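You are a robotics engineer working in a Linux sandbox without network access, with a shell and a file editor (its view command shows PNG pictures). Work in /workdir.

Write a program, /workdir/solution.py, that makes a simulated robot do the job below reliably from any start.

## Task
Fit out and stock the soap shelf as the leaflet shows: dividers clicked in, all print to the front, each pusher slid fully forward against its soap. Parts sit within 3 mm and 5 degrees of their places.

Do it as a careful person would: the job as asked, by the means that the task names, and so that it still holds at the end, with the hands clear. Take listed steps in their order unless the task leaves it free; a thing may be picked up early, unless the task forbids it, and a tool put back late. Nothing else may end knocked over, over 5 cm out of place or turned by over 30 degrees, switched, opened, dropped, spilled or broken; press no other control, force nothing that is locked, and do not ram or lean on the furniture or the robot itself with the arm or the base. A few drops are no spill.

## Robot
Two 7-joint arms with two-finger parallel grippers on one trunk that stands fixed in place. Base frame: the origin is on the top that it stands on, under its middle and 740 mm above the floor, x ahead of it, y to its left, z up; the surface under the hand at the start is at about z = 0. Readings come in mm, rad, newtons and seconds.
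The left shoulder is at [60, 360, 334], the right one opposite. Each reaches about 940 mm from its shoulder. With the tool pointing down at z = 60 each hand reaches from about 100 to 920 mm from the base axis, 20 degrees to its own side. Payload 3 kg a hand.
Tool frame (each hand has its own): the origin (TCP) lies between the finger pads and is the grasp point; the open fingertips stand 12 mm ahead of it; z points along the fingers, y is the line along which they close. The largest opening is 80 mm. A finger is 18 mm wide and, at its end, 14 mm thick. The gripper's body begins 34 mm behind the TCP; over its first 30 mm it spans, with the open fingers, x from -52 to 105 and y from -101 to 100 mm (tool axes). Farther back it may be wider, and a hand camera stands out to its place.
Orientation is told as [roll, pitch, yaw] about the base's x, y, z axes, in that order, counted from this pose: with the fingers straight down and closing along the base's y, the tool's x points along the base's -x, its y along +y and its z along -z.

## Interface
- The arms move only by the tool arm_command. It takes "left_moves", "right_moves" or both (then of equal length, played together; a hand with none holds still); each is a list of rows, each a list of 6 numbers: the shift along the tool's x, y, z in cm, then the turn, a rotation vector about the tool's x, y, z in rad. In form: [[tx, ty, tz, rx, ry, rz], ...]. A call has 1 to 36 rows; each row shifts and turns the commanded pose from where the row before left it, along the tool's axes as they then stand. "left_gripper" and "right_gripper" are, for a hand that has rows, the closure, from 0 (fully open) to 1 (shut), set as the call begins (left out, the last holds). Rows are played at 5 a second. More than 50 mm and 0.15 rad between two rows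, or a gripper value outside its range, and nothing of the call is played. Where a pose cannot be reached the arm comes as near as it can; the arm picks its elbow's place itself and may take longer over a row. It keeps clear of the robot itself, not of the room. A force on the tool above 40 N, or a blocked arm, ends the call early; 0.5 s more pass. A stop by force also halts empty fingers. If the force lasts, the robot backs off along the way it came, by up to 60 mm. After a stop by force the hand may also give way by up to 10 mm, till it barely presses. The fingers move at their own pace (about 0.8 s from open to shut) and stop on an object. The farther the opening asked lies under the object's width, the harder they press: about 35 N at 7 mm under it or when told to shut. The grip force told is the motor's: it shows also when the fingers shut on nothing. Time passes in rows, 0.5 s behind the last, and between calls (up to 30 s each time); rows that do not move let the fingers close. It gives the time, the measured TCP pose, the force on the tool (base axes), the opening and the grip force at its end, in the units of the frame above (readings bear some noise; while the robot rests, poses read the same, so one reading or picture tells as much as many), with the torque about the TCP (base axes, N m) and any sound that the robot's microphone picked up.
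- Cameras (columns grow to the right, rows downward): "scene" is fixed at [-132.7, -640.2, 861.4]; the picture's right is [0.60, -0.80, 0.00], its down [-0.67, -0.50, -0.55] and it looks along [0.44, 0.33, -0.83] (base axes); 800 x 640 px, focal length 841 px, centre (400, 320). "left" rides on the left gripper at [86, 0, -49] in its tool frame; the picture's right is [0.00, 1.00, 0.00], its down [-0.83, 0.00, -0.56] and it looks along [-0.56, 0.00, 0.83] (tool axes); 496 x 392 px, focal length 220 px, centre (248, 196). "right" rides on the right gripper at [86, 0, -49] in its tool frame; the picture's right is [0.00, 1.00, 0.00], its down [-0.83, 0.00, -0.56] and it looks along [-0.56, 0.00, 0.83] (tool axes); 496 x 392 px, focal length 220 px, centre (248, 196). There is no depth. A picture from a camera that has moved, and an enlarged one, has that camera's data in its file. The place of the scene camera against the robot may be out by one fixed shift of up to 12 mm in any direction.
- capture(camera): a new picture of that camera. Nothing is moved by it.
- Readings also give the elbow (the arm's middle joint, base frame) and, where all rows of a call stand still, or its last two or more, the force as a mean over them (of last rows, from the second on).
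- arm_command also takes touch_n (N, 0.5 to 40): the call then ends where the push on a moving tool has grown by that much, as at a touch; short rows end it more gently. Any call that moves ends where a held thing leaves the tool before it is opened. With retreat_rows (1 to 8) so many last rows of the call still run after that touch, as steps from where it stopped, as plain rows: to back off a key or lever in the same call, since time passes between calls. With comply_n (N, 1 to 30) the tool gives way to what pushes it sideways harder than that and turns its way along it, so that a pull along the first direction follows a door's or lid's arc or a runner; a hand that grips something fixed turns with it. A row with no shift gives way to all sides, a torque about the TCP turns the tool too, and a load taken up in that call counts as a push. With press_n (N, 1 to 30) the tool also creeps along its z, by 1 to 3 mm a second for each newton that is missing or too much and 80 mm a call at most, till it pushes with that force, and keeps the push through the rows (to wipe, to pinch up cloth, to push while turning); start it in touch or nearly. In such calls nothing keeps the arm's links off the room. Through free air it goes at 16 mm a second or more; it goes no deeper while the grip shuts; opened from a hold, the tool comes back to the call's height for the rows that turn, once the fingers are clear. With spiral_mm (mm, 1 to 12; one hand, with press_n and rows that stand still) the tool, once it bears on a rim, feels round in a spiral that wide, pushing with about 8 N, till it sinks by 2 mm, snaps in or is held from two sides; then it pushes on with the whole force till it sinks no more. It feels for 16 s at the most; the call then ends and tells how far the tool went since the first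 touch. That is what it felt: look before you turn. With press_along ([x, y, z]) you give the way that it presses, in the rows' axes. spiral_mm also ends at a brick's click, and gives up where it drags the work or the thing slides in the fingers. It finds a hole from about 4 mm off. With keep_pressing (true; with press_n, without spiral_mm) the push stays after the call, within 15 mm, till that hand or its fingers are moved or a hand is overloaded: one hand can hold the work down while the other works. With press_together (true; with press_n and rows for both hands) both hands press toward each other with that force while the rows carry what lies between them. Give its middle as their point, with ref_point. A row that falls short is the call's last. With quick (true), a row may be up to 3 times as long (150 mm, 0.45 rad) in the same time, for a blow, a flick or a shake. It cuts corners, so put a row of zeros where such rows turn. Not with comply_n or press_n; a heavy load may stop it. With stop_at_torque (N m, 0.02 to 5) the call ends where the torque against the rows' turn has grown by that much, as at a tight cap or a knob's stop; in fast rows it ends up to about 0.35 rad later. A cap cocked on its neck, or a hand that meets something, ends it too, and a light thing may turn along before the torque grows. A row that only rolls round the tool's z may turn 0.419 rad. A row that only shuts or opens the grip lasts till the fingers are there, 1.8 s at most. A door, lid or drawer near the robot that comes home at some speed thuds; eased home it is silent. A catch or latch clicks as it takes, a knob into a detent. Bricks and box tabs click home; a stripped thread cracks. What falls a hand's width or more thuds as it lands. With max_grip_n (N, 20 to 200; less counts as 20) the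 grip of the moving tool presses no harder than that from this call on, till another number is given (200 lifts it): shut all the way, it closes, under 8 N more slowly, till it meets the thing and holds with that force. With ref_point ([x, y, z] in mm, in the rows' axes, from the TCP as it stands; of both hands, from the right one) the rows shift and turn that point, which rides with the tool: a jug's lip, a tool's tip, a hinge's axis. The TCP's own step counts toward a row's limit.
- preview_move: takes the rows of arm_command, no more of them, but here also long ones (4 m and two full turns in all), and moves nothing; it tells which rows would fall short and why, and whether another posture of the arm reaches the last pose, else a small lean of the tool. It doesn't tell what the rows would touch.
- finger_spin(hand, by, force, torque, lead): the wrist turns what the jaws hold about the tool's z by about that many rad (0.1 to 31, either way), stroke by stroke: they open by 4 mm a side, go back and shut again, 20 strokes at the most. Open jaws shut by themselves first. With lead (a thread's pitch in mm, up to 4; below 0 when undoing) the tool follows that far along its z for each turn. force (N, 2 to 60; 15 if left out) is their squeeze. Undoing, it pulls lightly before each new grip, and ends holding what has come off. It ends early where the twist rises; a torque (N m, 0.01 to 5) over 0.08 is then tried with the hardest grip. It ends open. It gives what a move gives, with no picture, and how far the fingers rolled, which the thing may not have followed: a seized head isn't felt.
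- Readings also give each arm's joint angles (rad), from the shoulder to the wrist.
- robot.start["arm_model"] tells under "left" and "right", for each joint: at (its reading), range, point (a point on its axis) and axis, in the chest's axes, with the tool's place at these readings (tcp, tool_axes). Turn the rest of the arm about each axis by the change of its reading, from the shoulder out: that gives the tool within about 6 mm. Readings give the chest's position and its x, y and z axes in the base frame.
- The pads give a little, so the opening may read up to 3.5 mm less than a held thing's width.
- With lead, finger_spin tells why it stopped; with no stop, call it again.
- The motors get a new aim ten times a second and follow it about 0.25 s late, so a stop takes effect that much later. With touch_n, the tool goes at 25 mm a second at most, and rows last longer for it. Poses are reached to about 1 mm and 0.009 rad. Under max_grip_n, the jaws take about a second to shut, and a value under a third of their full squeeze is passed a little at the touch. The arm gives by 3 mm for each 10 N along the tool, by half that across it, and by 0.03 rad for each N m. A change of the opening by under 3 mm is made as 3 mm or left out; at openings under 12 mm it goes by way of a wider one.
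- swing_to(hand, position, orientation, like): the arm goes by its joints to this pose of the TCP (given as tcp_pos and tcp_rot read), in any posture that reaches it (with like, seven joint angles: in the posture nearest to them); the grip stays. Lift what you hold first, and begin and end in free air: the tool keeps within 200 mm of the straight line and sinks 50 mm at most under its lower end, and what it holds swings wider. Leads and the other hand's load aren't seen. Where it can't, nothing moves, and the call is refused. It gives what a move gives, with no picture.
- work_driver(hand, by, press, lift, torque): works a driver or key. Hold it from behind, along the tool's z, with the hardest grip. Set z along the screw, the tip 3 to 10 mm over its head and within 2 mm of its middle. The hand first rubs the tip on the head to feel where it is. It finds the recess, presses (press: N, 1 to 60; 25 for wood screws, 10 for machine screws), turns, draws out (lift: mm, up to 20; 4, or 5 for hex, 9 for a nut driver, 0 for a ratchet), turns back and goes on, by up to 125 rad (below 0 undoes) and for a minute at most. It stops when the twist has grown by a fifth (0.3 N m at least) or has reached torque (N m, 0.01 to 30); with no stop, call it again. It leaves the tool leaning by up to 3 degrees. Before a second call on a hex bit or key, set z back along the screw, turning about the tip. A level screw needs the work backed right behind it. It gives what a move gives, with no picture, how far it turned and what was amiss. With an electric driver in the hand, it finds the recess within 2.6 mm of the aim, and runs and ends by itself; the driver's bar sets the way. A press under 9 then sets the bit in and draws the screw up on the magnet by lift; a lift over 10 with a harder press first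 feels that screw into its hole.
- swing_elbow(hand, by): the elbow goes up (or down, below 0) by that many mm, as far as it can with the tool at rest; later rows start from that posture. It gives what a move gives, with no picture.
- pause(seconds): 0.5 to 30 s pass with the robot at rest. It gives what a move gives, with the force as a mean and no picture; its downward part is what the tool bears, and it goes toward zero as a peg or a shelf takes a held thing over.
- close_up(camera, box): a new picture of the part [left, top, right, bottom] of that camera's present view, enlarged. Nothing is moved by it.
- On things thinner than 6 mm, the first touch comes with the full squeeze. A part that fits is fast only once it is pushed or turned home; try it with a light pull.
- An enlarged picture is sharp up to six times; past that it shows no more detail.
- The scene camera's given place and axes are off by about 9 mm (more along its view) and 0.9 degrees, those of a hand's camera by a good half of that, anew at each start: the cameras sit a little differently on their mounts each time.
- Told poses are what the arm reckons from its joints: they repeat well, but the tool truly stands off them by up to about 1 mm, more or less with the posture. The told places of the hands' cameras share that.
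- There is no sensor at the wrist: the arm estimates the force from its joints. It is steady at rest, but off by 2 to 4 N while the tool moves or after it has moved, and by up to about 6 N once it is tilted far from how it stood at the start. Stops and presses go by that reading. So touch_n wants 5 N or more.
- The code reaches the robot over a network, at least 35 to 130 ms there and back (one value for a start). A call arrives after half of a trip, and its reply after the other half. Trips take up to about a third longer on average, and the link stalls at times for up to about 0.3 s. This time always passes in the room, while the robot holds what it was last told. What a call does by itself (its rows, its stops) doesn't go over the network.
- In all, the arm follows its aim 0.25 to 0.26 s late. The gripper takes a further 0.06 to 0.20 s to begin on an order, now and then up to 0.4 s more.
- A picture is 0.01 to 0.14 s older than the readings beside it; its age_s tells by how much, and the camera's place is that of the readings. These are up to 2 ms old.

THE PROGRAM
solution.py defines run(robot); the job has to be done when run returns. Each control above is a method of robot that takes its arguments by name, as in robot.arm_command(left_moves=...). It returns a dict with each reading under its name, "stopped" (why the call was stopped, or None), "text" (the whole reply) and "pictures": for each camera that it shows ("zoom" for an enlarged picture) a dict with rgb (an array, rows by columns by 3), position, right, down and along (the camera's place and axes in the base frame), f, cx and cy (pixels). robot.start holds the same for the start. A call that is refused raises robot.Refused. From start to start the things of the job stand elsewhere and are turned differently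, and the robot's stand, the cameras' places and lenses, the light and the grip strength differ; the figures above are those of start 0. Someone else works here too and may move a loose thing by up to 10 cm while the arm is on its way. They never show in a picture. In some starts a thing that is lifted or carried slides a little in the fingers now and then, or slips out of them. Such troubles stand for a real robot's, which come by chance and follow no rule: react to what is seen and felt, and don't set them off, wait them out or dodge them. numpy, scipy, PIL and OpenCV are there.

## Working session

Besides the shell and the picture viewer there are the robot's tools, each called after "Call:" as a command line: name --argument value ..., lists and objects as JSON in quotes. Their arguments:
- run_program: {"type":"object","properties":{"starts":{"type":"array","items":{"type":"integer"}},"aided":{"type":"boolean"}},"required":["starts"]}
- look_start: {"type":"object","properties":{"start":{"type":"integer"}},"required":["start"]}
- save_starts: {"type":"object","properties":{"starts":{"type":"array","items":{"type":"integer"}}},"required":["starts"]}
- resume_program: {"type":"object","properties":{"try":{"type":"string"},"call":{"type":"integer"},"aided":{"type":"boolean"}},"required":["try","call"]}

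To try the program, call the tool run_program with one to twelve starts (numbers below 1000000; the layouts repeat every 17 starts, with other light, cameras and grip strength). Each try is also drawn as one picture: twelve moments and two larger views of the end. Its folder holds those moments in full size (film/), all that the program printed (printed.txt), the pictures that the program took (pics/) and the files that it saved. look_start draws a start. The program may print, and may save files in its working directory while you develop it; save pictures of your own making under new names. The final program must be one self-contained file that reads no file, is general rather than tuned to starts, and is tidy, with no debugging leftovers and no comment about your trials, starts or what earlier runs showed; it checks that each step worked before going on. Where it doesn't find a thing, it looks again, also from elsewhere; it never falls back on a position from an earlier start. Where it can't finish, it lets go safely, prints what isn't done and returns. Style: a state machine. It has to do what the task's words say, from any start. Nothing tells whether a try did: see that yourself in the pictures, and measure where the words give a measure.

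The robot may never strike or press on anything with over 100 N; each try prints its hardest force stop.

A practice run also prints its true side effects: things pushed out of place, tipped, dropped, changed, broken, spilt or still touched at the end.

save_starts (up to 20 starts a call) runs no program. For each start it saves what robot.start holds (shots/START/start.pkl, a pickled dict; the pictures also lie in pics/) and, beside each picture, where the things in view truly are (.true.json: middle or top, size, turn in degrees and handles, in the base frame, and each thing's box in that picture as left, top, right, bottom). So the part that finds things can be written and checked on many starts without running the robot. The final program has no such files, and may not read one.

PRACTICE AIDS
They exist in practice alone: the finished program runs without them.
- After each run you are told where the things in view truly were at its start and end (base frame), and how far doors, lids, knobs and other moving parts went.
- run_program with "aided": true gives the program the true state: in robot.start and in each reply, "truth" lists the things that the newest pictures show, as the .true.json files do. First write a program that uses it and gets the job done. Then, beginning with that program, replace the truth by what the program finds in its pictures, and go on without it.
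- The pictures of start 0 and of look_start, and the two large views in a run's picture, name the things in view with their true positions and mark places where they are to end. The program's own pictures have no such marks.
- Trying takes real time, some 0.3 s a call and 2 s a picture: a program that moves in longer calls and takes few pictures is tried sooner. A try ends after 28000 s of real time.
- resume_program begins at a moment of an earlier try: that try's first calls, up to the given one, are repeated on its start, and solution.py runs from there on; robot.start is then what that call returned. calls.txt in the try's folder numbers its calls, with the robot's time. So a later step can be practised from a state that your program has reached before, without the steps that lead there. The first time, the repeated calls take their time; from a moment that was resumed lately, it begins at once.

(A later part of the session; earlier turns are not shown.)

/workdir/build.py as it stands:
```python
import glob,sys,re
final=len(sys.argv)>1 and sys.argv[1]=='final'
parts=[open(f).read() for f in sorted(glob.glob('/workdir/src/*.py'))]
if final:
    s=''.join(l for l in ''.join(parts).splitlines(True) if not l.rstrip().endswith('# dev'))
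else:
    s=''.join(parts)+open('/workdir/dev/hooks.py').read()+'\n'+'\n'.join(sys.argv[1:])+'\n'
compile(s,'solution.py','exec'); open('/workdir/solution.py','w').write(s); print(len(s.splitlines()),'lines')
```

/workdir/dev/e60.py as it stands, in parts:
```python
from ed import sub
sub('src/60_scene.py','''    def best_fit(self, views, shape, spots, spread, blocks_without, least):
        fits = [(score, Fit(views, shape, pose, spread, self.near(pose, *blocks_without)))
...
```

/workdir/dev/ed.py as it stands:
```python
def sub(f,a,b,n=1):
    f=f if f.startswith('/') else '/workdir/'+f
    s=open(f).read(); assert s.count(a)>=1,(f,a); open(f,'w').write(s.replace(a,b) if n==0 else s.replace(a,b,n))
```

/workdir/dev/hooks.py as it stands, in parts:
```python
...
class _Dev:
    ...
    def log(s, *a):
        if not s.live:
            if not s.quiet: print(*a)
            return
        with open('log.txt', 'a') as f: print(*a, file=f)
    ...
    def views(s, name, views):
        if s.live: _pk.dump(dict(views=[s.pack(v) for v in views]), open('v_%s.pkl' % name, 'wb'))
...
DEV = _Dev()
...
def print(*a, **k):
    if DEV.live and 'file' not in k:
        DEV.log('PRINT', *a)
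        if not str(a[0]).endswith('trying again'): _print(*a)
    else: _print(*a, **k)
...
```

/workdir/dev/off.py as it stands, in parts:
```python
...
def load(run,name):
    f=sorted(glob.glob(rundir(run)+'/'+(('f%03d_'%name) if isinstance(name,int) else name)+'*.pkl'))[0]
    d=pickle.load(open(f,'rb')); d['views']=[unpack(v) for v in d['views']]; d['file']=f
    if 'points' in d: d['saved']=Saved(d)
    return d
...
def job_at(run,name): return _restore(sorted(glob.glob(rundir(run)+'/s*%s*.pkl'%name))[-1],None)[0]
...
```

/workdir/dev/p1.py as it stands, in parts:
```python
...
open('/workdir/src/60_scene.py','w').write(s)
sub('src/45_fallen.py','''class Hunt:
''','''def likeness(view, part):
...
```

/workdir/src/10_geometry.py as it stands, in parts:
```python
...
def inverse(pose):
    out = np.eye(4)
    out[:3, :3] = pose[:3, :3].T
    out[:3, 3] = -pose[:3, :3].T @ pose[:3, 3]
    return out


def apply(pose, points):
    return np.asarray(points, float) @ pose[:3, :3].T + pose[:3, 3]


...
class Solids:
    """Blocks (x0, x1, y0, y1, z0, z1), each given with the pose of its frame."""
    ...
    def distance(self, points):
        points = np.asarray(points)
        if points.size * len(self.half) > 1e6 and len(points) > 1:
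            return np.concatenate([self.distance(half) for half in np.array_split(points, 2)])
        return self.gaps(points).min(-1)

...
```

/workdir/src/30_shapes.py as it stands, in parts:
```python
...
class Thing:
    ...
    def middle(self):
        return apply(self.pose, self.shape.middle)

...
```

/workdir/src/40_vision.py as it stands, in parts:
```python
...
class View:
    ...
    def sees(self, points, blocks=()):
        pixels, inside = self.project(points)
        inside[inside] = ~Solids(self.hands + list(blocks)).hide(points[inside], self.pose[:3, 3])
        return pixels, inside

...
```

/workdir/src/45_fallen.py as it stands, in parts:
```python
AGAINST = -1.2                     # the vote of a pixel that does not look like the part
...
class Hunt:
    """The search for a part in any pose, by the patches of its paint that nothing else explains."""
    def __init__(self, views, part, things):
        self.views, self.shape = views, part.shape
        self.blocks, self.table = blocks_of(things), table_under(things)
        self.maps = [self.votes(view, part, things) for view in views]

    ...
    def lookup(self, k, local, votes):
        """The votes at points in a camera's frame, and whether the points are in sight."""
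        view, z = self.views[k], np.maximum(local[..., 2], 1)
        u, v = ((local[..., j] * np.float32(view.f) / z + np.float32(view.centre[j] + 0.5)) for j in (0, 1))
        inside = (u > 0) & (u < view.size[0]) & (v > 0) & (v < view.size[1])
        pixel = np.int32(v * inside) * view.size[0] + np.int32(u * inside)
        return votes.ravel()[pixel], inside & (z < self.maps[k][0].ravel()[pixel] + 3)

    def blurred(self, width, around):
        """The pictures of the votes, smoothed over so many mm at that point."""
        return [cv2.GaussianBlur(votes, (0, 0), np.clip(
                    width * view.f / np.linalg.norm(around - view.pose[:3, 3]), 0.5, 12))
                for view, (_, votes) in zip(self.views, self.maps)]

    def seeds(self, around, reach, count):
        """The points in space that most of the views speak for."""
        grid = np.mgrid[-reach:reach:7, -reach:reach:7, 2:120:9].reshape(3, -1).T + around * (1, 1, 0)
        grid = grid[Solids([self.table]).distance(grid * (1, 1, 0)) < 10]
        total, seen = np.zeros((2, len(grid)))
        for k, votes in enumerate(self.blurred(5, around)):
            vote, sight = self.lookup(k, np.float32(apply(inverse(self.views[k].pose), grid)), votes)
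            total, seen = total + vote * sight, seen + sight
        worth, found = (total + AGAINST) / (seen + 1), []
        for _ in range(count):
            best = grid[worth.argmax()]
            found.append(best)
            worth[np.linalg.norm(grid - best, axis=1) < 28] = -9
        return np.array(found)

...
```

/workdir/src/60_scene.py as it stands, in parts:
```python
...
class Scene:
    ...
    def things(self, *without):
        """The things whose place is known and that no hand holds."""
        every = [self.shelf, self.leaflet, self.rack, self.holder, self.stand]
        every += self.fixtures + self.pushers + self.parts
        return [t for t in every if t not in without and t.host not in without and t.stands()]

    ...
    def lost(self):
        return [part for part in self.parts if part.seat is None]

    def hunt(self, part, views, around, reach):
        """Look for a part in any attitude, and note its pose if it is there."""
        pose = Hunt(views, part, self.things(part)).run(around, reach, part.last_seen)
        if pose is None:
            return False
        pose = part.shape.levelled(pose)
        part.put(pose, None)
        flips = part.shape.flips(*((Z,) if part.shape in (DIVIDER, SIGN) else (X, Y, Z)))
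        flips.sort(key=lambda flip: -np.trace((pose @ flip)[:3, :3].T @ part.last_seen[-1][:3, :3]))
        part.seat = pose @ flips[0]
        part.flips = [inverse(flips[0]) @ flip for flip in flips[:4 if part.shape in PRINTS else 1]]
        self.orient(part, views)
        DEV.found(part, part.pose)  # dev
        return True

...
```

```bash
cd /workdir; cat src/70_job.py
```

```text
# ----------------------------------------------------------------------------------- the job

WHOLE_TABLE = (0, 720, -720, 720, 3.0)
SEARCH = ((0, 0), (0, 1.6), (0, -1.6), (1.1, 0), (-1.1, 0), (2.2, 0), (-2.2, 0),
          (0, 3.4), (0, -3.4), (3.4, 0), (-3.4, 0))
MOST_TROUBLES = 30
UPRIGHT = {SIGN: 3.4, TICKET: 2.1}     # how far a top may stand from the middle of its slot


class Stuck(Exception):
    """The job cannot be finished."""


class Job(Crew):
    """The state machine. Each state is a method that returns the next state."""

    def __init__(self, robot):
        super().__init__(robot)
        self.refused, self.steps = robot.Refused, leaflet_steps()
        self.outlooks, self.views, self.calibrated = list(OUTLOOKS), [], []
        self.wanted, self.dislodged, self.barred = [], [], collections.defaultdict(set)
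        self.part = self.place = self.leg = self.busy = None
        self.leaning, self.leans, self.misses = {}, collections.defaultdict(list), collections.Counter()
        self.troubles = self.setbacks = self.inspections = 0

    def run(self, state):
        while state:
            DEV.state(self, state)  # dev
            try:
                state = state()
            except (Trouble, self.refused) as why:
                DEV.log('TROUBLE', why)  # dev
                print(f'{why}; trying again')
                self.troubles, self.setbacks = self.troubles + 1, self.setbacks + 1
                state = (self.recover if self.troubles < MOST_TROUBLES else
                         self.give_up if self.troubles < MOST_TROUBLES + 3 else self.report)
            except Stuck as why:
                DEV.log('STUCK', why)  # dev
                print(why)
                self.troubles, state = MOST_TROUBLES, self.give_up

    # ---- finding the things

    def survey(self):
        """Look over the table, each time from new points."""
        if not self.outlooks:
            raise Stuck('not all the things of the job are to be seen')
        if not self.views:
            for arm in self.arms:
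                arm.glide(raised(arm.pose, 400 - arm.pose[2, 3]))
        self.views += self.look_over(self.outlooks.pop(0))
        if not (self.locate(self.scene.shelf) and self.locate(self.scene.leaflet)):
            return self.survey
        self.unseen = [unseen(0, 740, -700, 700, 165)]
        return self.calibrate

    def locate(self, thing):
        """Find a thing in the views of the table, or else from close by where it seems likeliest."""
        scene = self.scene
        if thing.stands() or scene.find(thing, self.views, Ground(*WHOLE_TABLE)):
            return True
        views = self.look_round(scene.likeliest, 330)
        return bool(views) and scene.find(thing, views, ground_round(scene.likeliest))

    def calibrate(self):
        """Learn how each camera sits on its hand, from views of the shelf all round."""
        shelf = self.scene.shelf
        middle = apply(shelf.pose, (-15, 0, RAIL_Z))
        for arm in (arm for arm in self.arms if arm not in self.calibrated):
            views = []
            self.park(arm.other)
            for yaw, lean, distance in ((0, 0, 250), (1.5, 0, 250), (2.8, 0, 250), (0, 25, 380),
                                        (-1.5, 0, 250), (-2.8, 0, 250)):
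                if self.visit(arm, [viewpoint(middle, distance + more, yaw * less, lean)
                                    for less in (1, 0.85) for more in (0, 50)]):
                    views.append(arm.look(shelf.corners(18)))
            self.park(arm)
            if not self.scene.calibrate(arm.camera, views):
                shelf.seat, self.views = None, []
                return self.survey
            self.calibrated.append(arm)
        return self.take_stock

    def take_stock(self):
        """Find the holders, and with them the parts in them, and the soap."""
        scene = self.scene
        scene.find(scene.leaflet, self.views, Ground(*WHOLE_TABLE))
        if not all([self.locate(thing) for thing in (scene.stand, scene.rack, scene.holder, *scene.boxes)]):
            return self.survey
        scene.name_tickets(self.views)
        DEV.scene(self)  # dev
        self.unseen, self.outlooks, self.views = [], None, []
        return self.next_step

    def search(self):
        """Find a part that has fallen or been moved, and see what else has changed there."""
        scene, part = self.scene, self.scene.lost()[0]
        was_at = apply(part.last_seen[0], part.shape.middle)
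        for point, reach in self.likely_spots(part):
            x, y = point[:2]
            self.unseen = [unseen(x - 150, x + 150, y - 150, y + 150, 150)]
            views = self.look_round(point * (1, 1, 0), 330)
            if scene.hunt(part, views, point, reach):
                middle, corners = part.middle(), part.corners(25)
                scene.review(views, point, reach, part)
                scene.lose(part, part.last_seen[-1])
                if scene.hunt(part, self.look_round(middle, 270, corners), middle, 40):
                    self.unseen = []
                    if np.linalg.norm(part.middle() - was_at) > 8:
                        self.barred[part].clear()
                    self.note_if_placed(part)
                    return self.next_step
        raise Stuck(f'the {part.name} is not to be found')

    def likely_spots(self, part):
        yield apply(part.last_seen[0], part.shape.middle), 230
        for outlooks in OUTLOOKS[:2]:
            hunt = Hunt(self.look_over(outlooks), part, self.scene.things())
            for seed in hunt.seeds(np.array([200.0, 0, 0]), 700, 3):
                yield seed, 120

    def note_if_placed(self, part):
        """A part that has come to stand in an empty place of its own may stay there."""
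        for place in itertools.chain(*self.steps):
            distance, angle = apart(self.scene.shelf.pose @ place.seat, part.pose)
            if (place.takes(part) and not place.filled() and part.shape is not DIVIDER
                    and len(part.flips) == 1 and distance < 4 and angle < 0.07 + MOST_LEAN.get(part.shape, 0)):
                place.fill(part, self.scene.shelf)

    # ---- choosing what to do

    def next_step(self):
        if self.scene.lost():
            return self.search
        for step in self.steps:
            self.wanted = [place for place in step if not place.filled()]
            if self.wanted:
                return self.push if self.wanted[0].shape is PUSHER else self.choose
        return self.inspect

    def planner(self, part, place):
        return Planner(self.arms, self.busy, self.obstacles(part), part,
                       self.scene.shelf.pose @ place.seat, place.rim, self.barred[part])

    def choose(self):
        """Settle on a part, its place, the arm and the grip. What has fallen comes first."""
        free = [part for part in self.scene.parts if part.host is not self.scene.shelf]
        firsts = {place.flavour: place for place in reversed(self.wanted)}.values()
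        fallen = [part for part in free if part.last_seen]
        for parts, places in ((fallen, self.wanted), (free, firsts), (free, self.wanted)):
            planners = [(self.planner(part, place), place)
                        for place, part in itertools.product(places, parts) if place.takes(part)]
            best = np.inf, None, None, None
            for way, good_enough in ((Planner.direct, 0), (Planner.relayed, HAND_OVER_COST + 5)):
                for planner, place in planners:
                    if best[0] > good_enough + 3.5:
                        best = min(best, (*way(planner), planner.part, place), key=lambda plan: plan[0])
            if best[1]:
                _, (self.leg, *_), self.part, self.place = best
                DEV.log('  plan', self.part.name, self.part.pose[:2, 3].round(), self.place.name, 'cost %.1f' % best[0], [(l.arm.side, l.grip.label, l.short, round(l.lift)) for l in best[1]])  # dev
                return self.approach
        fallen = [part for part in fallen if any(place.takes(part) for place in self.wanted)] or fallen
        self.part = min(fallen, key=self.dislodged.count, default=None)
        if self.part and self.dislodged.count(self.part) < 5:
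            return self.dislodge
        if any(self.barred.values()):
            self.barred.clear()
            raise Trouble(f'no grip has served for the {self.wanted[0].name}')
        raise Stuck(f'no grip serves for the {self.wanted[0].name}')

    def dislodge(self):
        """Draw a fallen part that cannot be gripped into the open, with a fingertip on top of it."""
        part = self.part
        self.dislodged.append(part)
        arm, ends = self.reach_in(drags(part, self.obstacles(part), np.random.default_rng(len(self.dislodged))))
        if arm:
            start, shift = ends
            DEV.log('   drag', part.name, part.middle(), shift[:3, 3], angles_of(start @ FINGERS_DOWN))  # dev
            arm.move(raised(start, 8), 15)
            self.scene.lose(part, shift @ part.pose)
            arm.glide(raised(start, -6), 2, touch_n=7)
            DEV.log('   touched', arm.pose[:3, 3] - start[:3, 3], arm.force)  # dev
            arm.glide(raised(arm.pose, -3))
            arm.glide(shift @ arm.pose, 5, touch_n=15)
            DEV.log('   dragged', arm.pose[:3, 3] - start[:3, 3], arm.force)  # dev
            arm.move(above(arm.pose, 75), 10)
            self.back_off()
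        return self.next_step

    # ---- taking a part

    def approach(self):
        """Go above the part and see whether it is still where it was."""
        scene, part, (_, arm, grip, opening, _, lift) = self.scene, self.part, self.leg
        self.busy, planned = arm, part.pose
        self.park(arm.other, planned)
        arm.jaws(opening)
        if not self.go(arm, path_from(planned @ grip.tool, lift)):
            self.barred[part].add(('take', arm, grip.kind))
            return self.choose
        if part.host:
            views = [arm.look(part.host.corners(10))]
            seen = scene.sight(part.host, views, (10, 10, 1, 0, 0, 0.06)) is not None
        else:
            seen = scene.sight_part(part, [arm.look(part.corners(16))], 10, 0.2)
        if not seen:
            self.miss(part)
        distance, angle = apart(planned, part.pose)
        return self.choose if distance > 12 or angle > 0.2 else self.grasp

    def grasp(self):
        scene, part, (_, arm, grip, opening, _, lift) = self.scene, self.part, self.leg
        self.barred[part].add(('take', arm, grip.kind))
        arm.move(above(part.pose @ grip.tool, grip.overlap + 14))
        pose = scene.pose_of(part, [arm.look(part.corners(1))], 3, 0.04)
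        if pose is None:
            self.miss(part)
        take = pose @ grip.tool
        arm.move(above(take, grip.overlap + 5))
        stopped = arm.glide(above(take, -3 * grip.pinch), 2 if grip.pinch else 5, touch_n=7)
        if stopped and (not grip.pinch or arm.pose[2, 3] > take[2, 3] + 3):
            raise Trouble(f'the fingers met something beside the {part.name}')
        if not self.close_on(arm, grip, pose):
            arm.jaws(opening)
            scene.lose(part)
            raise Trouble(f'the fingers did not close on the {part.name}')
        self.barred[part].clear()
        part.last_seen, start = [pose], arm.pose
        arm.move(above(start, 30), 8)
        arm.move(above(start, lift), 20)
        return self.hold

    def miss(self, part):
        """The first time a look round may clear it up; the second time the part is searched for."""
        self.misses[part] += 1
        if self.misses[part] % 2 == 0:
            self.scene.lose(part)
        raise Trouble(f'the {part.name} is not where it was')

    def close_on(self, arm, grip, pose):
        """Shut the fingers on the part, and tell whether they have it."""
        arm.jaws(0, 20 if grip.edgewise else 200)
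        DEV.log('   closed', arm.width, arm.force, step_of(inverse(grip.tool) @ inverse(pose) @ arm.pose))  # dev
        if abs(arm.width - grip.width) > 2.5:
            return False
        self.part.seat, self.part.host = grip.squared(inverse(arm.pose) @ pose), arm
        arm.load, arm.grip, self.busy = self.part, grip, arm
        return True

    # ---- with the part in a hand

    def hold(self):
        """See how the part sits in the hand, and find the way on from there."""
        arm, part = self.busy, self.part
        if not self.scene.sight_load(part, [arm.look(part.corners(8))], first=True) and self.setbacks > 1:
            self.set_down(arm)
            raise Trouble(f'the {part.name} is not to be made out in the hand')
        if len(part.flips) > 1:
            return self.show
        distance, angle = apart(arm.grip.tool, inverse(part.seat))
        grip = arm.grip if distance < 3 and angle < 0.06 else arm.grip.at(part.seat)
        planner = self.planner(part, self.place)
        self.leg = planner.leg('give', arm, grip)
        if self.leg:
            return self.carry
        for passes in PASSES:
            legs = planner.onward(arm, grip, passes)[1]
            if legs:
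                self.leg = legs[0]
                self.barred[part].add(('pass', grip.kind, self.leg.grip.kind))
                DEV.log('  onward', [(l.arm.side, l.grip.label, l.short, round(l.lift)) for l in legs])  # dev
                return self.hand_over
        self.set_down(arm)
        raise Trouble(f'the {part.name} cannot be put in as it is held')

    def show(self):
        """Let the other camera see on which side the print is."""
        arm, part = self.busy, self.part
        doubts = len(part.flips)
        face = PRINTS[part.shape][0]
        if self.meet(arm, [face @ viewpoint(np.zeros(3), 170, yaw, 0) for yaw in np.arange(8) * np.pi / 4]):
            views = [arm.other.look(part.corners(10))]
            self.scene.sight_load(part, views, first=True)
            self.park(arm.other, arm.pose)
        if len(part.flips) == doubts:
            part.flips = part.flips[:1]
        return self.hold

    def hand_over(self):
        """Pass the part to the other hand, which takes it as it has to be put in."""
        giver, part, (_, taker, grip, *_) = self.busy, self.part, self.leg
        taker.jaws(grip.wide)
        if not self.meet(giver, [grip.tool]):
            return self.hold
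        pose = part.pose
        for back, shift in ((60, 8), (grip.overlap + 8, 3)):
            pose = self.scene.pose_in_air(part, pose, [taker.look(part.corners(8))], shift)
            taker.move(behind(pose @ grip.tool, back), 15)
        if taker.glide(pose @ grip.tool, 5, touch_n=7):
            raise Trouble(f'the {taker.side} hand met something beside the {part.name}')
        giver.load = None
        if not self.close_on(taker, grip, pose):
            giver.load = part
            taker.jaws(grip.wide)
            raise Trouble(f'the {taker.side} hand did not close on the {part.name}')
        giver.jaws(giver.grip.loose)
        giver.glide(behind(giver.pose, 90), 15)
        self.park(giver, taker.pose)
        return self.hold

    def set_down(self, arm):
        """Lower the load onto a free spot of the table, and let go of it."""
        part, ground, things = arm.load, Ground(180, 560, -480, 481, 40.0), self.obstacles()
        spots = ground.xy[ground.clear_of(blocks_of(things), part.shape.high.max() / 2 + 70, 5)
                          & ~ground.clear_of([table_under(things, 150)], 0, -1)]
        for x, y in sorted(spots, key=lambda spot: np.linalg.norm(spot - arm.pose[:2, 3]))[:12]:
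            tool = frame(x, y, 0, yaw_of(arm.pose @ FINGERS_DOWN)) @ FINGERS_DOWN
            tool = raised(tool, -min(part.shape.foot(tool @ part.seat), -12))
            self.park(arm.other, tool)
            if self.go(arm, path_from(tool, SAFE_Z)):
                arm.move(raised(tool, 15))
                break
        arm.glide(raised(arm.pose, -5 - part.shape.foot(part.pose)), 5, touch_n=7)
        self.scene.lose(part)
        arm.load = None
        arm.jaws(arm.grip.wide)

    # ---- putting it into the shelf

    def carry(self):
        arm, part = self.busy, self.part
        goal = self.scene.shelf.pose @ self.place.seat
        self.park(arm.other, goal)
        if self.go(arm, path_from(goal @ inverse(part.seat), self.leg.lift)):
            return self.insert
        self.barred[part].add(('give', arm, self.leg.grip.kind))
        return self.hold

    def shelf_seen(self, views, spread):
        """The shelf's pose as these pictures have it; after a setback, else as the look round had it."""
        pose = self.scene.sight(self.scene.shelf, views, spread)
        if pose is None and not self.setbacks:
            raise Trouble('the shelf is not where it was')
        return self.scene.shelf.pose if pose is None else pose

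    def insert(self):
        """Line the part up over its place and feel it in, trying a little to each side if need be."""
        arm, part, place, short = self.busy, self.part, self.place, self.leg.short
        depth = place.rim - place.seat[2, 3]
        goal = self.shelf_seen([arm.look(self.scene.shelf.corners(0))],
                               (8, 8, 2, 0.005, 0.005, 0.03)) @ place.seat
        views = [arm.look(part.corners(8))]
        if arm.grip.width < 10 and (self.setbacks or part.shape is not DIVIDER):
            views += self.look_across(arm)
        planned = part.pose
        if not self.scene.sight_load(part, views, first=len(views) > 1) and self.setbacks < 3:
            raise Trouble(f'the {part.name} does not sit in the hand as it did')
        if apart(planned, part.pose)[1] > 0.2:
            return self.hold
        if arm.glide(goal @ frame(z=depth + 10) @ inverse(part.seat), 5, touch_n=9):
            raise Trouble(f'the {part.name} met something over its place')
        views = [arm.look(), arm.look(part.corners(8))]
        goal = self.shelf_seen(views, (2, 2, 2, 0.005, 0.005, 0.01)) @ place.seat
        self.scene.sight_load(part, views[1:])

        def height():
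            return (inverse(goal) @ part.pose)[2, 3]

        def sink(by, pace, **options):
            return arm.glide(raised(arm.pose, -by), pace, **options)

        enough, arm.snapped = max(short + 1, depth - 5), False
        for dx, dy in SEARCH:
            for over in (5, 3, 1.5):
                if (arm.glide(goal @ frame(dx, dy, depth + over) @ inverse(part.seat), 3, touch_n=10)
                        and height() > depth + 5.5 and self.setbacks < 4):
                    raise Trouble(f'the {part.name} met something over its place')
            sink(height() - (short or -6), 4 if part.shape is BOX else 2, touch_n=7)
            DEV.log('   touched', part.name, (dx, dy), (inverse(goal) @ part.pose)[:3, 3], depth)  # dev
            if height() > enough and part.shape is not BOX:
                sink(7, 1, touch_n=20 if part.shape is DIVIDER else 13, comply_n=1)
                DEV.log('   complied', (inverse(goal) @ part.pose)[:3, 3])  # dev
            if arm.snapped or -4 < height() < enough:
                break
            arm.glide(raised(arm.pose, depth + 5 - min(0, height())), 4)
            self.scene.sight_load(part, [arm.look(part.corners(8))])
        else:
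            if self.setbacks:
                self.barred[part].add(('give', arm, self.leg.grip.kind))
            raise Trouble(f'the {part.name} did not go in')
        if part.shape is DIVIDER:
            for force in (27, 36):
                if not arm.snapped:
                    sink(height() + force / 2, 1.5, touch_n=force)
            if not arm.snapped and height() > 1.5:
                raise Trouble('the divider did not click in')
        elif height() > short + 1:
            sink(height() - (short or -3), 2, touch_n=10)
            if height() > short + 5 and self.setbacks < 2:
                raise Trouble(f'the {part.name} did not go all the way in')
        DEV.log('   seated', (inverse(goal) @ part.pose)[:3, 3], DEV.text[:40])  # dev
        if part.shape is STOP:     # with its foot at the rear of the slot it cannot fall against the soap
            arm.glide(goal @ frame(1.2) @ inverse(goal) @ arm.pose)
        return self.release

    def release(self):
        arm, part, scene = self.busy, self.part, self.scene
        arm.load, part.last_seen = None, []
        self.place.fill(part, scene.shelf)
        arm.jaws(self.leg.opening)
        start = arm.pose
        arm.move(above(start, 30), 10)
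        arm.glide(above(start, self.leg.lift - 10))
        if part.shape is not DIVIDER and scene.gone(part, [arm.look(part.corners(5))]):
            scene.lose(part)
            raise Trouble(f'the {part.name} does not stand in its place')
        self.setbacks = 0
        return self.next_step

    # ---- with the shut fingers

    def reach_in(self, ways, opening=0):
        """Bring a hand to the top of the easiest of the first ways: each is a cost, a path out and an aim.

        Gives the arm and that aim, or nothing twice.
        """
        things, options = self.obstacles(), []
        for (cost, path, aim), arm in itertools.product(itertools.islice(ways, 40), self.arms):
            space = Space(arm, things, arm.balls(opening), arm.other.rest_for(path[0]))
            cost += space.postures(path)[1].min(initial=np.inf) + crowding(path[0])
            if np.isfinite(cost):
                options.append((cost + 0.4 * (arm is not self.busy), arm, path, aim))
        for _, arm, path, aim in by_cost(options)[:6]:
            self.busy = arm
            self.park(arm.other, path[0])
            arm.jaws(opening)
            if self.go(arm, path):
                return arm, aim
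        return None, None

    def push(self):
        """Slide a pusher forward with the shut fingers until its soap stands at the front."""
        scene, place = self.scene, self.wanted[0]
        pusher = next(pusher for pusher in scene.pushers if place.takes(pusher))
        ways = []
        for yaw in (0, np.pi):
            behind_it = frame(PUSHER.high[0] + 9, 0, 77 - RUNNER_Z, yaw) @ FINGERS_DOWN
            start, end = pusher.pose @ frame(5) @ behind_it, scene.shelf.pose @ place.seat @ behind_it
            path = [between(end, start, share) for share in (0, 0.33, 0.66)] + path_from(start, 65)
            ways.append((0, path, behind_it))
        arm, behind_it = self.reach_in(ways)
        if not arm:
            raise Trouble(f'there is no way to the {pusher.name}')
        shelf = self.shelf_seen([arm.look()], (8, 8, 2, 0.005, 0.005, 0.03))
        start = shelf @ pusher.seat @ frame(5) @ behind_it
        arm.move(raised(start, 20))
        if arm.glide(start, 5, touch_n=7):
            raise Trouble(f'the fingers met something behind the {pusher.name}')
        end = shelf @ place.seat @ frame(-3) @ behind_it
        for _ in range(6):
            stopped = arm.glide(end, 4, touch_n=6)
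            DEV.log('   pushed', (inverse(shelf @ place.seat @ behind_it) @ arm.pose)[:3, 3], arm.force)  # dev
            if not stopped or apart(arm.pose, end)[0] < 6:
                break
        reached = arm.pose
        arm.glide(shelf @ frame(4) @ inverse(shelf) @ arm.pose)
        arm.glide(raised(arm.pose, 70))
        for box in scene.contents(scene.shelf):
            if box.shape is BOX and box.flavour == place.flavour:
                box.seat[0, 3] = LANE_FRONT + (16 if box.seat[0, 3] < -30 else 48)
        place.fill(pusher, scene.shelf)
        shelf = self.shelf_seen([arm.look()], (8, 8, 2, 0.005, 0.005, 0.03))
        left = (inverse(shelf @ place.seat) @ reached @ inverse(behind_it))[0, 3]
        DEV.log('   pusher left', left)  # dev
        if left > 2:
            pusher.seat = frame(left) @ place.seat
            raise Trouble(f'the {pusher.name} is not fully forward')
        return self.next_step

    # ---- the end, and troubles

    def inspect(self):
        """Look at the finished shelf from all sides."""
        self.inspections += 1
        if self.inspections > 6:
            raise Stuck('the shelf does not pass the last look')
        middle, self.leaning = self.scene.shelf.middle(), {}
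        self.scene.review(self.look_round(middle, 380, self.scene.shelf.corners(50)), middle, 150)
        return self.next_step if self.scene.lost() else self.gauge

    def gauge(self):
        """See from straight above how the sign and the tickets stand in their loose slots."""
        scene, shelf = self.scene, self.scene.shelf
        self.leaning = {}
        for shape, x, z in ((SIGN, SIGN_X, 130), (TICKET, TICKET_X, STRIP_Z)):
            plates = [part for part in scene.contents(shelf) if part.shape is shape]
            arm = self.hover(apply(shelf.pose, (x, 0, z)), yaw_of(shelf.pose))
            view = arm.look(np.concatenate([part.corners(15) for part in plates]))
            seen = scene.sight(shelf, [view], (4, 4, 2, 0.005, 0.005, 0.02))
            for part in plates:
                lean = scene.lean_of(part, shelf.pose if seen is None else seen, arm.look(part.corners(10)))
                if lean is None:
                    scene.lose(part)
                elif abs(lean) > UPRIGHT[shape]:
                    self.leaning[part] = lean
        return self.next_step if scene.lost() else self.straighten

    def hover(self, point, yaw):
        """Bring a camera straight over a point, and give its arm."""
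        poses = [viewpoint(point, distance, yaw + quarter * np.pi / 2, 20 * (1 - quarter % 2))
                 for distance in (200, 260) for quarter in (1, -1, 0, 2)]
        for arm in sorted(self.arms, key=lambda arm: arm is not self.busy):
            self.park(arm.other, frame(*point))
            if self.visit(arm, poses):
                self.busy = arm
                return arm
        raise Trouble('there is no way to look down on the shelf')

    def straighten(self):
        """Set the plates that lean upright, the sign last. Each try learns from those before it."""
        parts = [part for part in self.leaning if len(self.leans[part]) < 8]
        for part in [part for part in parts if part.shape is not SIGN] or parts:
            sides, side = self.leans[part], np.sign(self.leaning[part])
            sides.append(side)
            if part.shape is SIGN:
                self.rock(part, 1.2 - 0.7 * sum(sides[1:]))
            else:
                outcomes = [after for before, after in zip(sides, sides[1:]) if before == side]
                self.tip_back(part, side, 0.6 * side * sum(outcomes))
        return self.gauge if parts else self.finish

    def rock(self, sign, rest):
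        """Tip the sign forward between open fingers, which sets its foot against the slot's rear wall,
        and then back until its top is so far behind the slot's middle."""
        tools = [frame(0, 0, SIGN.height, yaw) @ FINGERS_DOWN for yaw in (np.pi / 2, -np.pi / 2)]
        arm, tool = self.reach_in([(0, path_from(sign.pose @ tool, 75), tool) for tool in tools], 34)
        if arm:
            arm.move(raised(sign.pose @ tool, 20))
            if not arm.glide(sign.pose @ tool, 4, touch_n=7):
                slack = (arm.width - 3) / 2
                for top in (-9 - slack, slack - 3):
                    arm.glide(sign.pose @ frame(top) @ tool, 2, touch_n=7)
                arm.ease(sign.pose @ frame(slack + rest) @ tool)
                arm.glide(sign.pose @ tool, 3)
            arm.move(raised(arm.pose, 70), 10)

    def tip_back(self, ticket, side, past):
        """Push the top of a ticket with the side of the shut fingers, to so far past its slot's middle."""
        shelf, things, aside = self.scene.shelf.pose, self.obstacles(ticket), frame(8 * side)
        ways = by_cost((cost + crowding(shelf @ end), [shelf @ end, *path_from(shelf @ aside @ end, 75)], end)
                       for cost, end in nudges(ticket.seat @ frame(-side * past), side))
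        ways = (way for way in ways if min(hand_room(things, pose, 0, (0, 20, 45)) for pose in way[1][:2]) > 2)
        arm, end = self.reach_in(ways)
        if arm:
            start, end = shelf @ aside @ end, shelf @ end
            arm.move(raised(start, 12))
            if not arm.glide(start, 4, touch_n=7):
                arm.ease(end)
                DEV.log('   nudged', ticket.name, side, arm.pose[:3, 3], step_of(end)[3:])  # dev
                arm.glide(between(start, end, 0.3), 1)
            arm.move(raised(arm.pose, 70), 10)

    def get_clear(self):
        """Open the fingers from which a part has slipped, and back off."""
        for arm in (arm for arm in self.arms if arm.has_lost_load()):
            self.scene.lose(arm.load, *arm.load.last_seen)
            arm.load = None
            arm.jaws(arm.grip.loose)
        self.back_off()

    def recover(self):
        """Get clear, see how things stand where the trouble was, and go on from there."""
        self.get_clear()
        if self.outlooks is not None:
            return self.survey
        if not self.scene.lost():
            point = self.busy.pose[:3, 3] * (1, 1, 0)
            self.scene.review(self.look_round(point, 330), point, 230)
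        return self.hold if self.busy.load else self.next_step

    def give_up(self):
        """Let go safely of what is held."""
        self.get_clear()
        for arm in (arm for arm in self.arms if arm.load):
            self.set_down(arm)
            self.back_off()
        return self.finish

    def finish(self):
        for arm in self.arms:
            self.park(arm)
        return self.report

    def report(self):
        missing = [place.name for place in itertools.chain(*self.steps) if not place.filled()]
        missing += [f'{part.name} (it leans)' for part in self.leaning]
        print('Not done: ' + ', '.join(missing) if missing else 'The shelf is fitted out and stocked.')
```

```bash
cd /workdir; cat src/68_crew.py; cat dev/t119.py; cat dev/t83.py; cat dev/brief.sh
```

```text
# ------------------------------------------------------------------------ both arms together

OUTLOOKS = (((430, 390, 0.6), (430, 100, 0.6)), ((400, 480, 0.2), (330, 200, 0.15)),
            ((260, 330, -0.1), (540, 20, 0.75)))


class Crew:
    """The two arms among the things: how they get about, meet and look round."""

    def __init__(self, robot):
        self.arms = left, right = Arm(robot, 'left'), Arm(robot, 'right')
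        left.other, right.other = right, left
        self.scene = Scene()
        self.unseen = [unseen(0, 440, -700, 700, 165), unseen(440, 740, -700, 700, 275)]

    def obstacles(self, *without):
        return self.scene.things(*without) + self.unseen

    def go(self, arm, path):
        """Bring the tool to the end of a path, in a posture from which rows can follow it back."""
        things = self.obstacles()
        postures, costs = Space(arm, things, arm.balls()).postures(path)
        costs = costs + 0.4 * np.linalg.norm(postures - arm.q, axis=1)
        for _ in range(4):
            if np.isfinite(costs).any():
                q = postures[costs.argmin()]
                if arm.travel(things, q, path[-1]) and (len(path) == 1 or arm.can_follow(path[-2::-1])):
                    return True
                costs[abs(postures - q).max(1) < 0.3] = np.inf
        return False

    def park(self, arm, busy_at=frame(400)):
        """Send an arm to rest; after the other one, should that be in its way."""
        def rests(one):
            q = one.rest_for(busy_at)
            return abs(one.q - q).max() < 0.2 or one.travel(self.obstacles(), q, one.chain.tool_pose(q))

        if not (rests(arm) or rests(arm.other) and rests(arm)):
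            raise Trouble(f'the {arm.side} arm finds no way to its rest')

    def visit(self, arm, poses):
        """Go to the first of these poses that the arm reaches with ease."""
        space = Space(arm, self.obstacles(), arm.balls())
        return any((space.postures([pose])[1] < 2.5).any() and self.go(arm, [pose]) for pose in poses)

    def back_off(self):
        """Take the hands apart if they are together, and up if they are among the things."""
        for arm in sorted(self.arms, key=lambda arm: arm.load is not None):
            if not arm.load and apart(arm.pose, arm.other.pose)[0] < 190:
                arm.glide(behind(arm.pose, 90), 15)
            from_body = min(((arm.pose[:3, 3] - one.chain.shoulder) * (1, 1, 0) for one in self.arms),
                            key=np.linalg.norm)
            for aside in (0, 5, 8, 15):
                missing = SAFE_Z - Space(arm, self.obstacles(), arm.balls()).lowest(arm.q[None])[0]
                if missing > 15:
                    arm.glide(frame(*aside * unit(from_body)) @ arm.pose, touch_n=7)
                    arm.glide(above(arm.pose, min(30, missing)), 8)
                    arm.glide(raised(arm.pose, max(0, missing - 30)), 20)

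    def meet(self, giver, tools):
        """Hold the load out, and bring the other hand behind one of these tool poses on it."""
        for q, pose, tool in meetings(giver, tools, self.obstacles())[:4]:
            self.park(giver.other, pose)
            if (giver.travel(self.obstacles(), q, pose)
                    and self.go(giver.other, path_from(giver.load.pose @ tool, 110, behind))):
                return True
        return False

    def look_over(self, outlooks):
        """Views of the whole table."""
        views = []
        for arm in sorted(self.arms, key=lambda arm: -arm.outward * arm.pose[1, 3]):
            self.park(arm)
        for arm in (arm for arm in self.arms if not arm.load):
            for x, y, pitch in outlooks:
                if self.go(arm, [frame(x, y * arm.outward, 480, pitch=pitch) @ FINGERS_DOWN]):
                    views += arm.look_widely()
            if arm.camera.table is None:
                arm.look().learn_table()
            self.park(arm)
        return views

    def look_across(self, arm):
        """A view, if one can be had, of the flat side of a held plate from the other hand."""
        bearing = np.arctan2(arm.pose[1, 1], arm.pose[0, 1])
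        poses = [viewpoint(arm.load.middle(), distance, bearing + swerve + side, lean)
                 for lean in (-35, -20) for swerve in (0.5, -0.5, 0, 0.9, -0.9)
                 for side in (0, np.pi) for distance in (300, 380)]
        if not self.visit(arm.other, poses):
            return []
        view = arm.other.look(arm.load.corners(12))
        self.park(arm.other, arm.pose)
        return [view]

    def look_round(self, point, distance, corners=None):
        """Views of a point from all sides, whole or enlarged to some corners."""
        views, yaws = [], [2.4, 0.8, -0.8, -2.4]
        for arm in sorted(self.arms, key=lambda arm: -arm.outward * point[1]):
            if not arm.load and len(views) < 3:
                self.park(arm.other, frame(*point))
                for yaw in sorted(yaws, key=lambda yaw: yaw * np.sign(yaw_of(arm.pose @ FINGERS_DOWN)),
                                  reverse=True):
                    poses = [viewpoint(point, distance + more, yaw + swerve, lean)
                             for lean in (-15, 0, 20) for more in (0, 70) for swerve in (0, 0.4, -0.4)]
                    if self.visit(arm, poses):
                        views.append(arm.look(corners))
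                        yaws.remove(yaw)
        DEV.views('round%04d' % DEV.count, views)  # dev
        return views
from off import *
run='055_start406'
job=job_at(run,'0704_search'); sc=job.scene; part=sc.lost()[0]
V=load(run,'v_round0724')['views']
H=Hunt(V,part,sc.things(part))
ims=[]
P=np.array([346,-335,17.])
for v,(d,votes) in zip(V,H.maps):
    u=v.project(P)[0].astype(int); box=(u[0]-70,u[1]-55,u[0]+70,u[1]+55)
    ims.append(Image.fromarray(v.rgb).crop(box))
for v,(d,votes) in zip(V,H.maps):
    u=v.project(P)[0].astype(int); box=(u[0]-70,u[1]-55,u[0]+70,u[1]+55)
    ims.append(gray((votes+1.2)/2.2).crop(box))
ims+= [gray((m[1]+1.2)/2.2) for m in H.maps]
sheet(ims,len(V),(420,330))
print(H.seeds(apply(part.last_seen[0],part.shape.middle),230,4))
from off import *
import re
part_no=int(sys.argv[1]); only=sys.argv[2:] ; out=[]
k=0
for d in sorted(glob.glob('/workdir/runs/03[5-9]*')+glob.glob('/workdir/runs/0[4-9]*')):
    if not os.path.exists(d+'/log.txt'): continue
    log=open(d+'/log.txt',errors='ignore').read()
    for m in re.finditer(r'== search  call (\d+).*?(?=\n== |\Z)',log,re.S):
        n=int(m.group(1)); f=re.findall(r'found ([a-z ]+) \(array\(\[([^\]]*)\]',m.group(0))
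        rounds=[r for r in sorted(glob.glob(d+'/v_round*.pkl')) if int(r[-8:-4])>n]
        if not rounds or not glob.glob(d+'/s%04d_search.pkl'%n): continue
        k+=1
        if k%2!=part_no: continue
        try: job=job_at(d,'%04d_search'%n)
        except Exception as e: continue
        part=job.scene.lost()[0]
        if only and not any(o in part.name for o in only): continue
        f=[x for x in f if x[0]==part.name]
        want=np.array([float(x) for x in f[-1][1].split(',')]) if f else None
        vs=[unpack(v) for v in pickle.load(open(rounds[0],'rb'))['views']]
        if not vs: continue
        at=apply(part.last_seen[0],part.shape.middle)
        pose=Hunt(vs,part,job.scene.things(part)).run(at,230,part.last_seen)
        res='none' if pose is None else 'n/a' if want is None else '%.0f'%min(np.linalg.norm((pose@fl)[:3,3]-want) for fl in part.shape.flips(X,Y,Z))
        print(os.path.basename(d),n,part.name.replace(' ','_'),res,flush=True)
#!/bin/bash
# brief.sh RUNPREFIX
for d in /workdir/runs/$1*; do echo "## $(basename $d) $(grep '^==' $d/log.txt | tail -1 | cut -c3-) refused $(grep -c '^refused' $d/log.txt) handovers $(grep -c '^== hand_over' $d/log.txt)"
grep -E "TROUBLE|STUCK|SLID|VERDICT|PRINT Not|^== show" $d/log.txt | cut -c1-${2:-260} | uniq -c | sed 's/^ *1 /  /' | head -${3:-14}; done
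```

```bash
cd /workdir/dev; python3 - <<'EOF'
from ed import sub
sub('src/45_fallen.py', '''    def seeds(self, around, reach, count):
        """The points in space that most of the views speak for."""
        grid = np.mgrid[-reach:reach:7, -reach:reach:7, 2:120:9].reshape(3, -1).T + around * (1, 1, 0)
        grid = grid[Solids([self.table]).distance(grid * (1, 1, 0)) < 10]
        total, seen = np.zeros((2, len(grid)))
        for k, votes in enumerate(self.blurred(5, around)):
            vote, sight = self.lookup(k, np.float32(apply(inverse(self.views[k].pose), grid)), votes)
            total, seen = total + vote * sight, seen + sight
        worth, found = (total + AGAINST) / (seen + 1), []
        for _ in range(count):
''', '''    def poll(self, around, reach):
        """A grid of points over the table, and for each view its votes on them and which it sees."""
        grid = np.mgrid[-reach:reach:7, -reach:reach:7, 2:120:9].reshape(3, -1).T + around * (1, 1, 0)
        grid = grid[Solids([self.table]).distance(grid * (1, 1, 0)) < 10]
        votes, sights = np.zeros((2, len(self.views), len(grid)), np.float32)
        for k, picture in enumerate(self.blurred(5, around)):
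            votes[k], sights[k] = self.lookup(k, np.float32(apply(inverse(self.views[k].pose), grid)), picture)
        return grid, votes * sights, sights

    def drop_dissenter(self, around, reach):
        """Leave out the view that alone speaks against the likeliest point, as glare may make it do."""
        _, votes, sights = self.poll(around, reach)
        worth = ((votes.sum(0) - votes + AGAINST) / (sights.sum(0) - sights + 1)).max(1)
        DEV.log('   dissenter', worth)  # dev
        del self.views[worth.argmax()], self.maps[worth.argmax()]

    def seeds(self, around, reach, count):
        """The points in space that most of the views speak for."""
        grid, votes, sights = self.poll(around, reach)
        worth, found = (votes.sum(0) + AGAINST) / (sights.sum(0) + 1), []
        for _ in range(count):
''')
sub('src/45_fallen.py', "self.views, self.shape = views, part.shape", "self.views, self.shape = list(views), part.shape")
sub('src/60_scene.py', '''        pose = Hunt(views, part, self.things(part)).run(around, reach, part.last_seen)
        if pose is None:
            return False
''', '''        hunt = Hunt(views, part, self.things(part))
        pose = hunt.run(around, reach, part.last_seen)
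        if pose is None and len(views) > 3:
            hunt.drop_dissenter(around, reach)
            pose = hunt.run(around, reach, part.last_seen)
        if pose is None:
            return False
''')
EOF
cd /workdir; python3 build.py; cd dev; cat > t120.py <<'EOF'
from off import *
import time
run='055_start406'
job=job_at(run,'0704_search'); sc=job.scene; part=sc.lost()[0]
V=load(run,'v_round0724')['views']
t=time.time()
print(sc.hunt(part,V,apply(part.last_seen[0],part.shape.middle),230), time.time()-t)
print(part.middle(), part.pose.round(2))
EOF
python3 t120.py; cat off.py | head -60
```

```text
2914 lines
   hunt [(0.08, 0.74), (0.1, 0.65), (0.09, 0.77), (0.11, 0.54), (0.1, 0.65), (0.1, 0.7), (0.12, 0.65), (0.1, 0.65), (-1.74, 0.29), (-0.01, 0.59)]
   fit 125 hunt sup 0.77 n 840 d [ 4.37 -2.82  0.42] [ 21.7  38.6 -40.5]
   dissenter [-0.19 -0.19 -0.17  0.33]
   hunt [(0.44, 0.86), (0.46, 0.84), (0.48, 0.88), (0.45, 0.83), (0.47, 0.9), (0.4, 0.92), (0.47, 0.9), (0.32, 0.69), (-1.62, 0.36), (-0.21, 0.65)]
   fit 126 hunt sup 0.90 n 649 d [-1.94  0.53  1.07] [ -19.8 -177.4   30.9]
   orient lemon ticket [1.    nan  nan 0.63] [0]
  found lemon ticket (array([ 329.3, -334.9,   17.5]), -11.2)
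True 4.29434061050415
[ 345.78 -335.46   17.46] [[   0.      0.03    1.    329.29]
 [  -0.      1.     -0.03 -334.9 ]
 [  -1.     -0.      0.     17.46]
 [   0.      0.      0.      1.  ]]
import pickle,time,json,glob,os,sys
for _f in sorted(glob.glob('/workdir/src/*.py'))+['/workdir/dev/hooks.py']: exec(compile(open(_f).read(),_f,'exec'))
from PIL import Image, ImageDraw
from mont import mont
LAY=json.load(open('/workdir/v/layouts.json'))
def unpack(d):
    c=Camera.__new__(Camera); c.mount=d['mount']; c.table=d['table']; c.drawn=frame(86.0, 0.0, -49.0, pitch=-0.5975) @ frame(yaw=np.pi / 2)
    v=View.__new__(View); v.camera=c; v.rgb=d['rgb']; v.hands=d['hands']; v.tool=d['tool']; v.f=d['f']; v.centre=d['centre']; v.size=np.array(v.rgb.shape[1::-1]); v.cache={}
    return v
class Saved:
    def __init__(s,d): s.points,s.ways,s.own=d['points'],d['ways'],d['own']
    def placed(s,p): return [(p@a,b) for a,b in s.own]
def rundir(r):
    if os.path.isdir('/workdir/runs/'+r): return '/workdir/runs/'+r
    return sorted(glob.glob('/workdir/runs/%s*'%r))[-1] if not os.path.isdir(r) else r
def load(run,name):
    f=sorted(glob.glob(rundir(run)+'/'+(('f%03d_'%name) if isinstance(name,int) else name)+'*.pkl'))[0]
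    d=pickle.load(open(f,'rb')); d['views']=[unpack(v) for v in d['views']]; d['file']=f
    if 'points' in d: d['saved']=Saved(d)
    return d
def gray(a,s=1): return Image.fromarray(np.uint8(np.clip(a*255*s,0,255))).convert('RGB')
def draw(v,items,up=2,blocks=(),label='',every=1):
    a=v.rgb.astype(float); a=255*np.clip(a/np.percentile(a,99.5),0,1)**0.7
    im=Image.fromarray(a.astype(np.uint8)).resize((a.shape[1]*up,a.shape[0]*up),Image.BICUBIC); d=ImageDraw.Draw(im)
    B=list(blocks)+[x for s,p in items for x in s.placed(p)]
    for k,(s,p) in enumerate(items):
        px,ok=v.sees(apply(p,s.points[::every]),B)
        for u in (px[ok]+.5)*up-.5: d.rectangle([u[0]-.6,u[1]-.6,u[0]+.6,u[1]+.6],fill=[(255,0,0),(0,255,255),(255,0,255)][k%3])
    d.text((4,4),label,fill=(255,255,0))
    return im
import __main__
class Refused(Exception): pass
__main__.Refused=Refused
def job_at(run,name): return _restore(sorted(glob.glob(rundir(run)+'/s*%s*.pkl'%name))[-1],None)[0]
def views_of(run,job,lo=1,hi=9999):
    out=[]
    for f in sorted(glob.glob(rundir(run)+'/pics/*_zoom.json')):
        n=int(os.path.basename(f).split('_')[0])
        if not lo<=n<=hi: continue
        p=json.load(open(f)); p['rgb']=np.array(Image.open(f[:-4]+'png').convert('RGB'))
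        cam=job.arms[0 if p['position'][1]>0 else 1].camera
        v=View(p,cam,np.zeros(3),[]); v.tool[:3,3]=np.array(p['position'])-v.tool[:3,:3]@cam.drawn[:3,3]
        v.hands=hand_shape(80,camera=False).placed(v.tool); v.n=n; out.append(v)
    return out
def sheet(ims,W=4,size=(400,316),path='/workdir/v/a.png'):
    im=Image.new('RGB',(W*size[0],((len(ims)+W-1)//W)*size[1]))
    for k,a in enumerate(ims): im.paste(a.resize(size),(k%W*size[0],k//W*size[1]))
    im.save(path)
```

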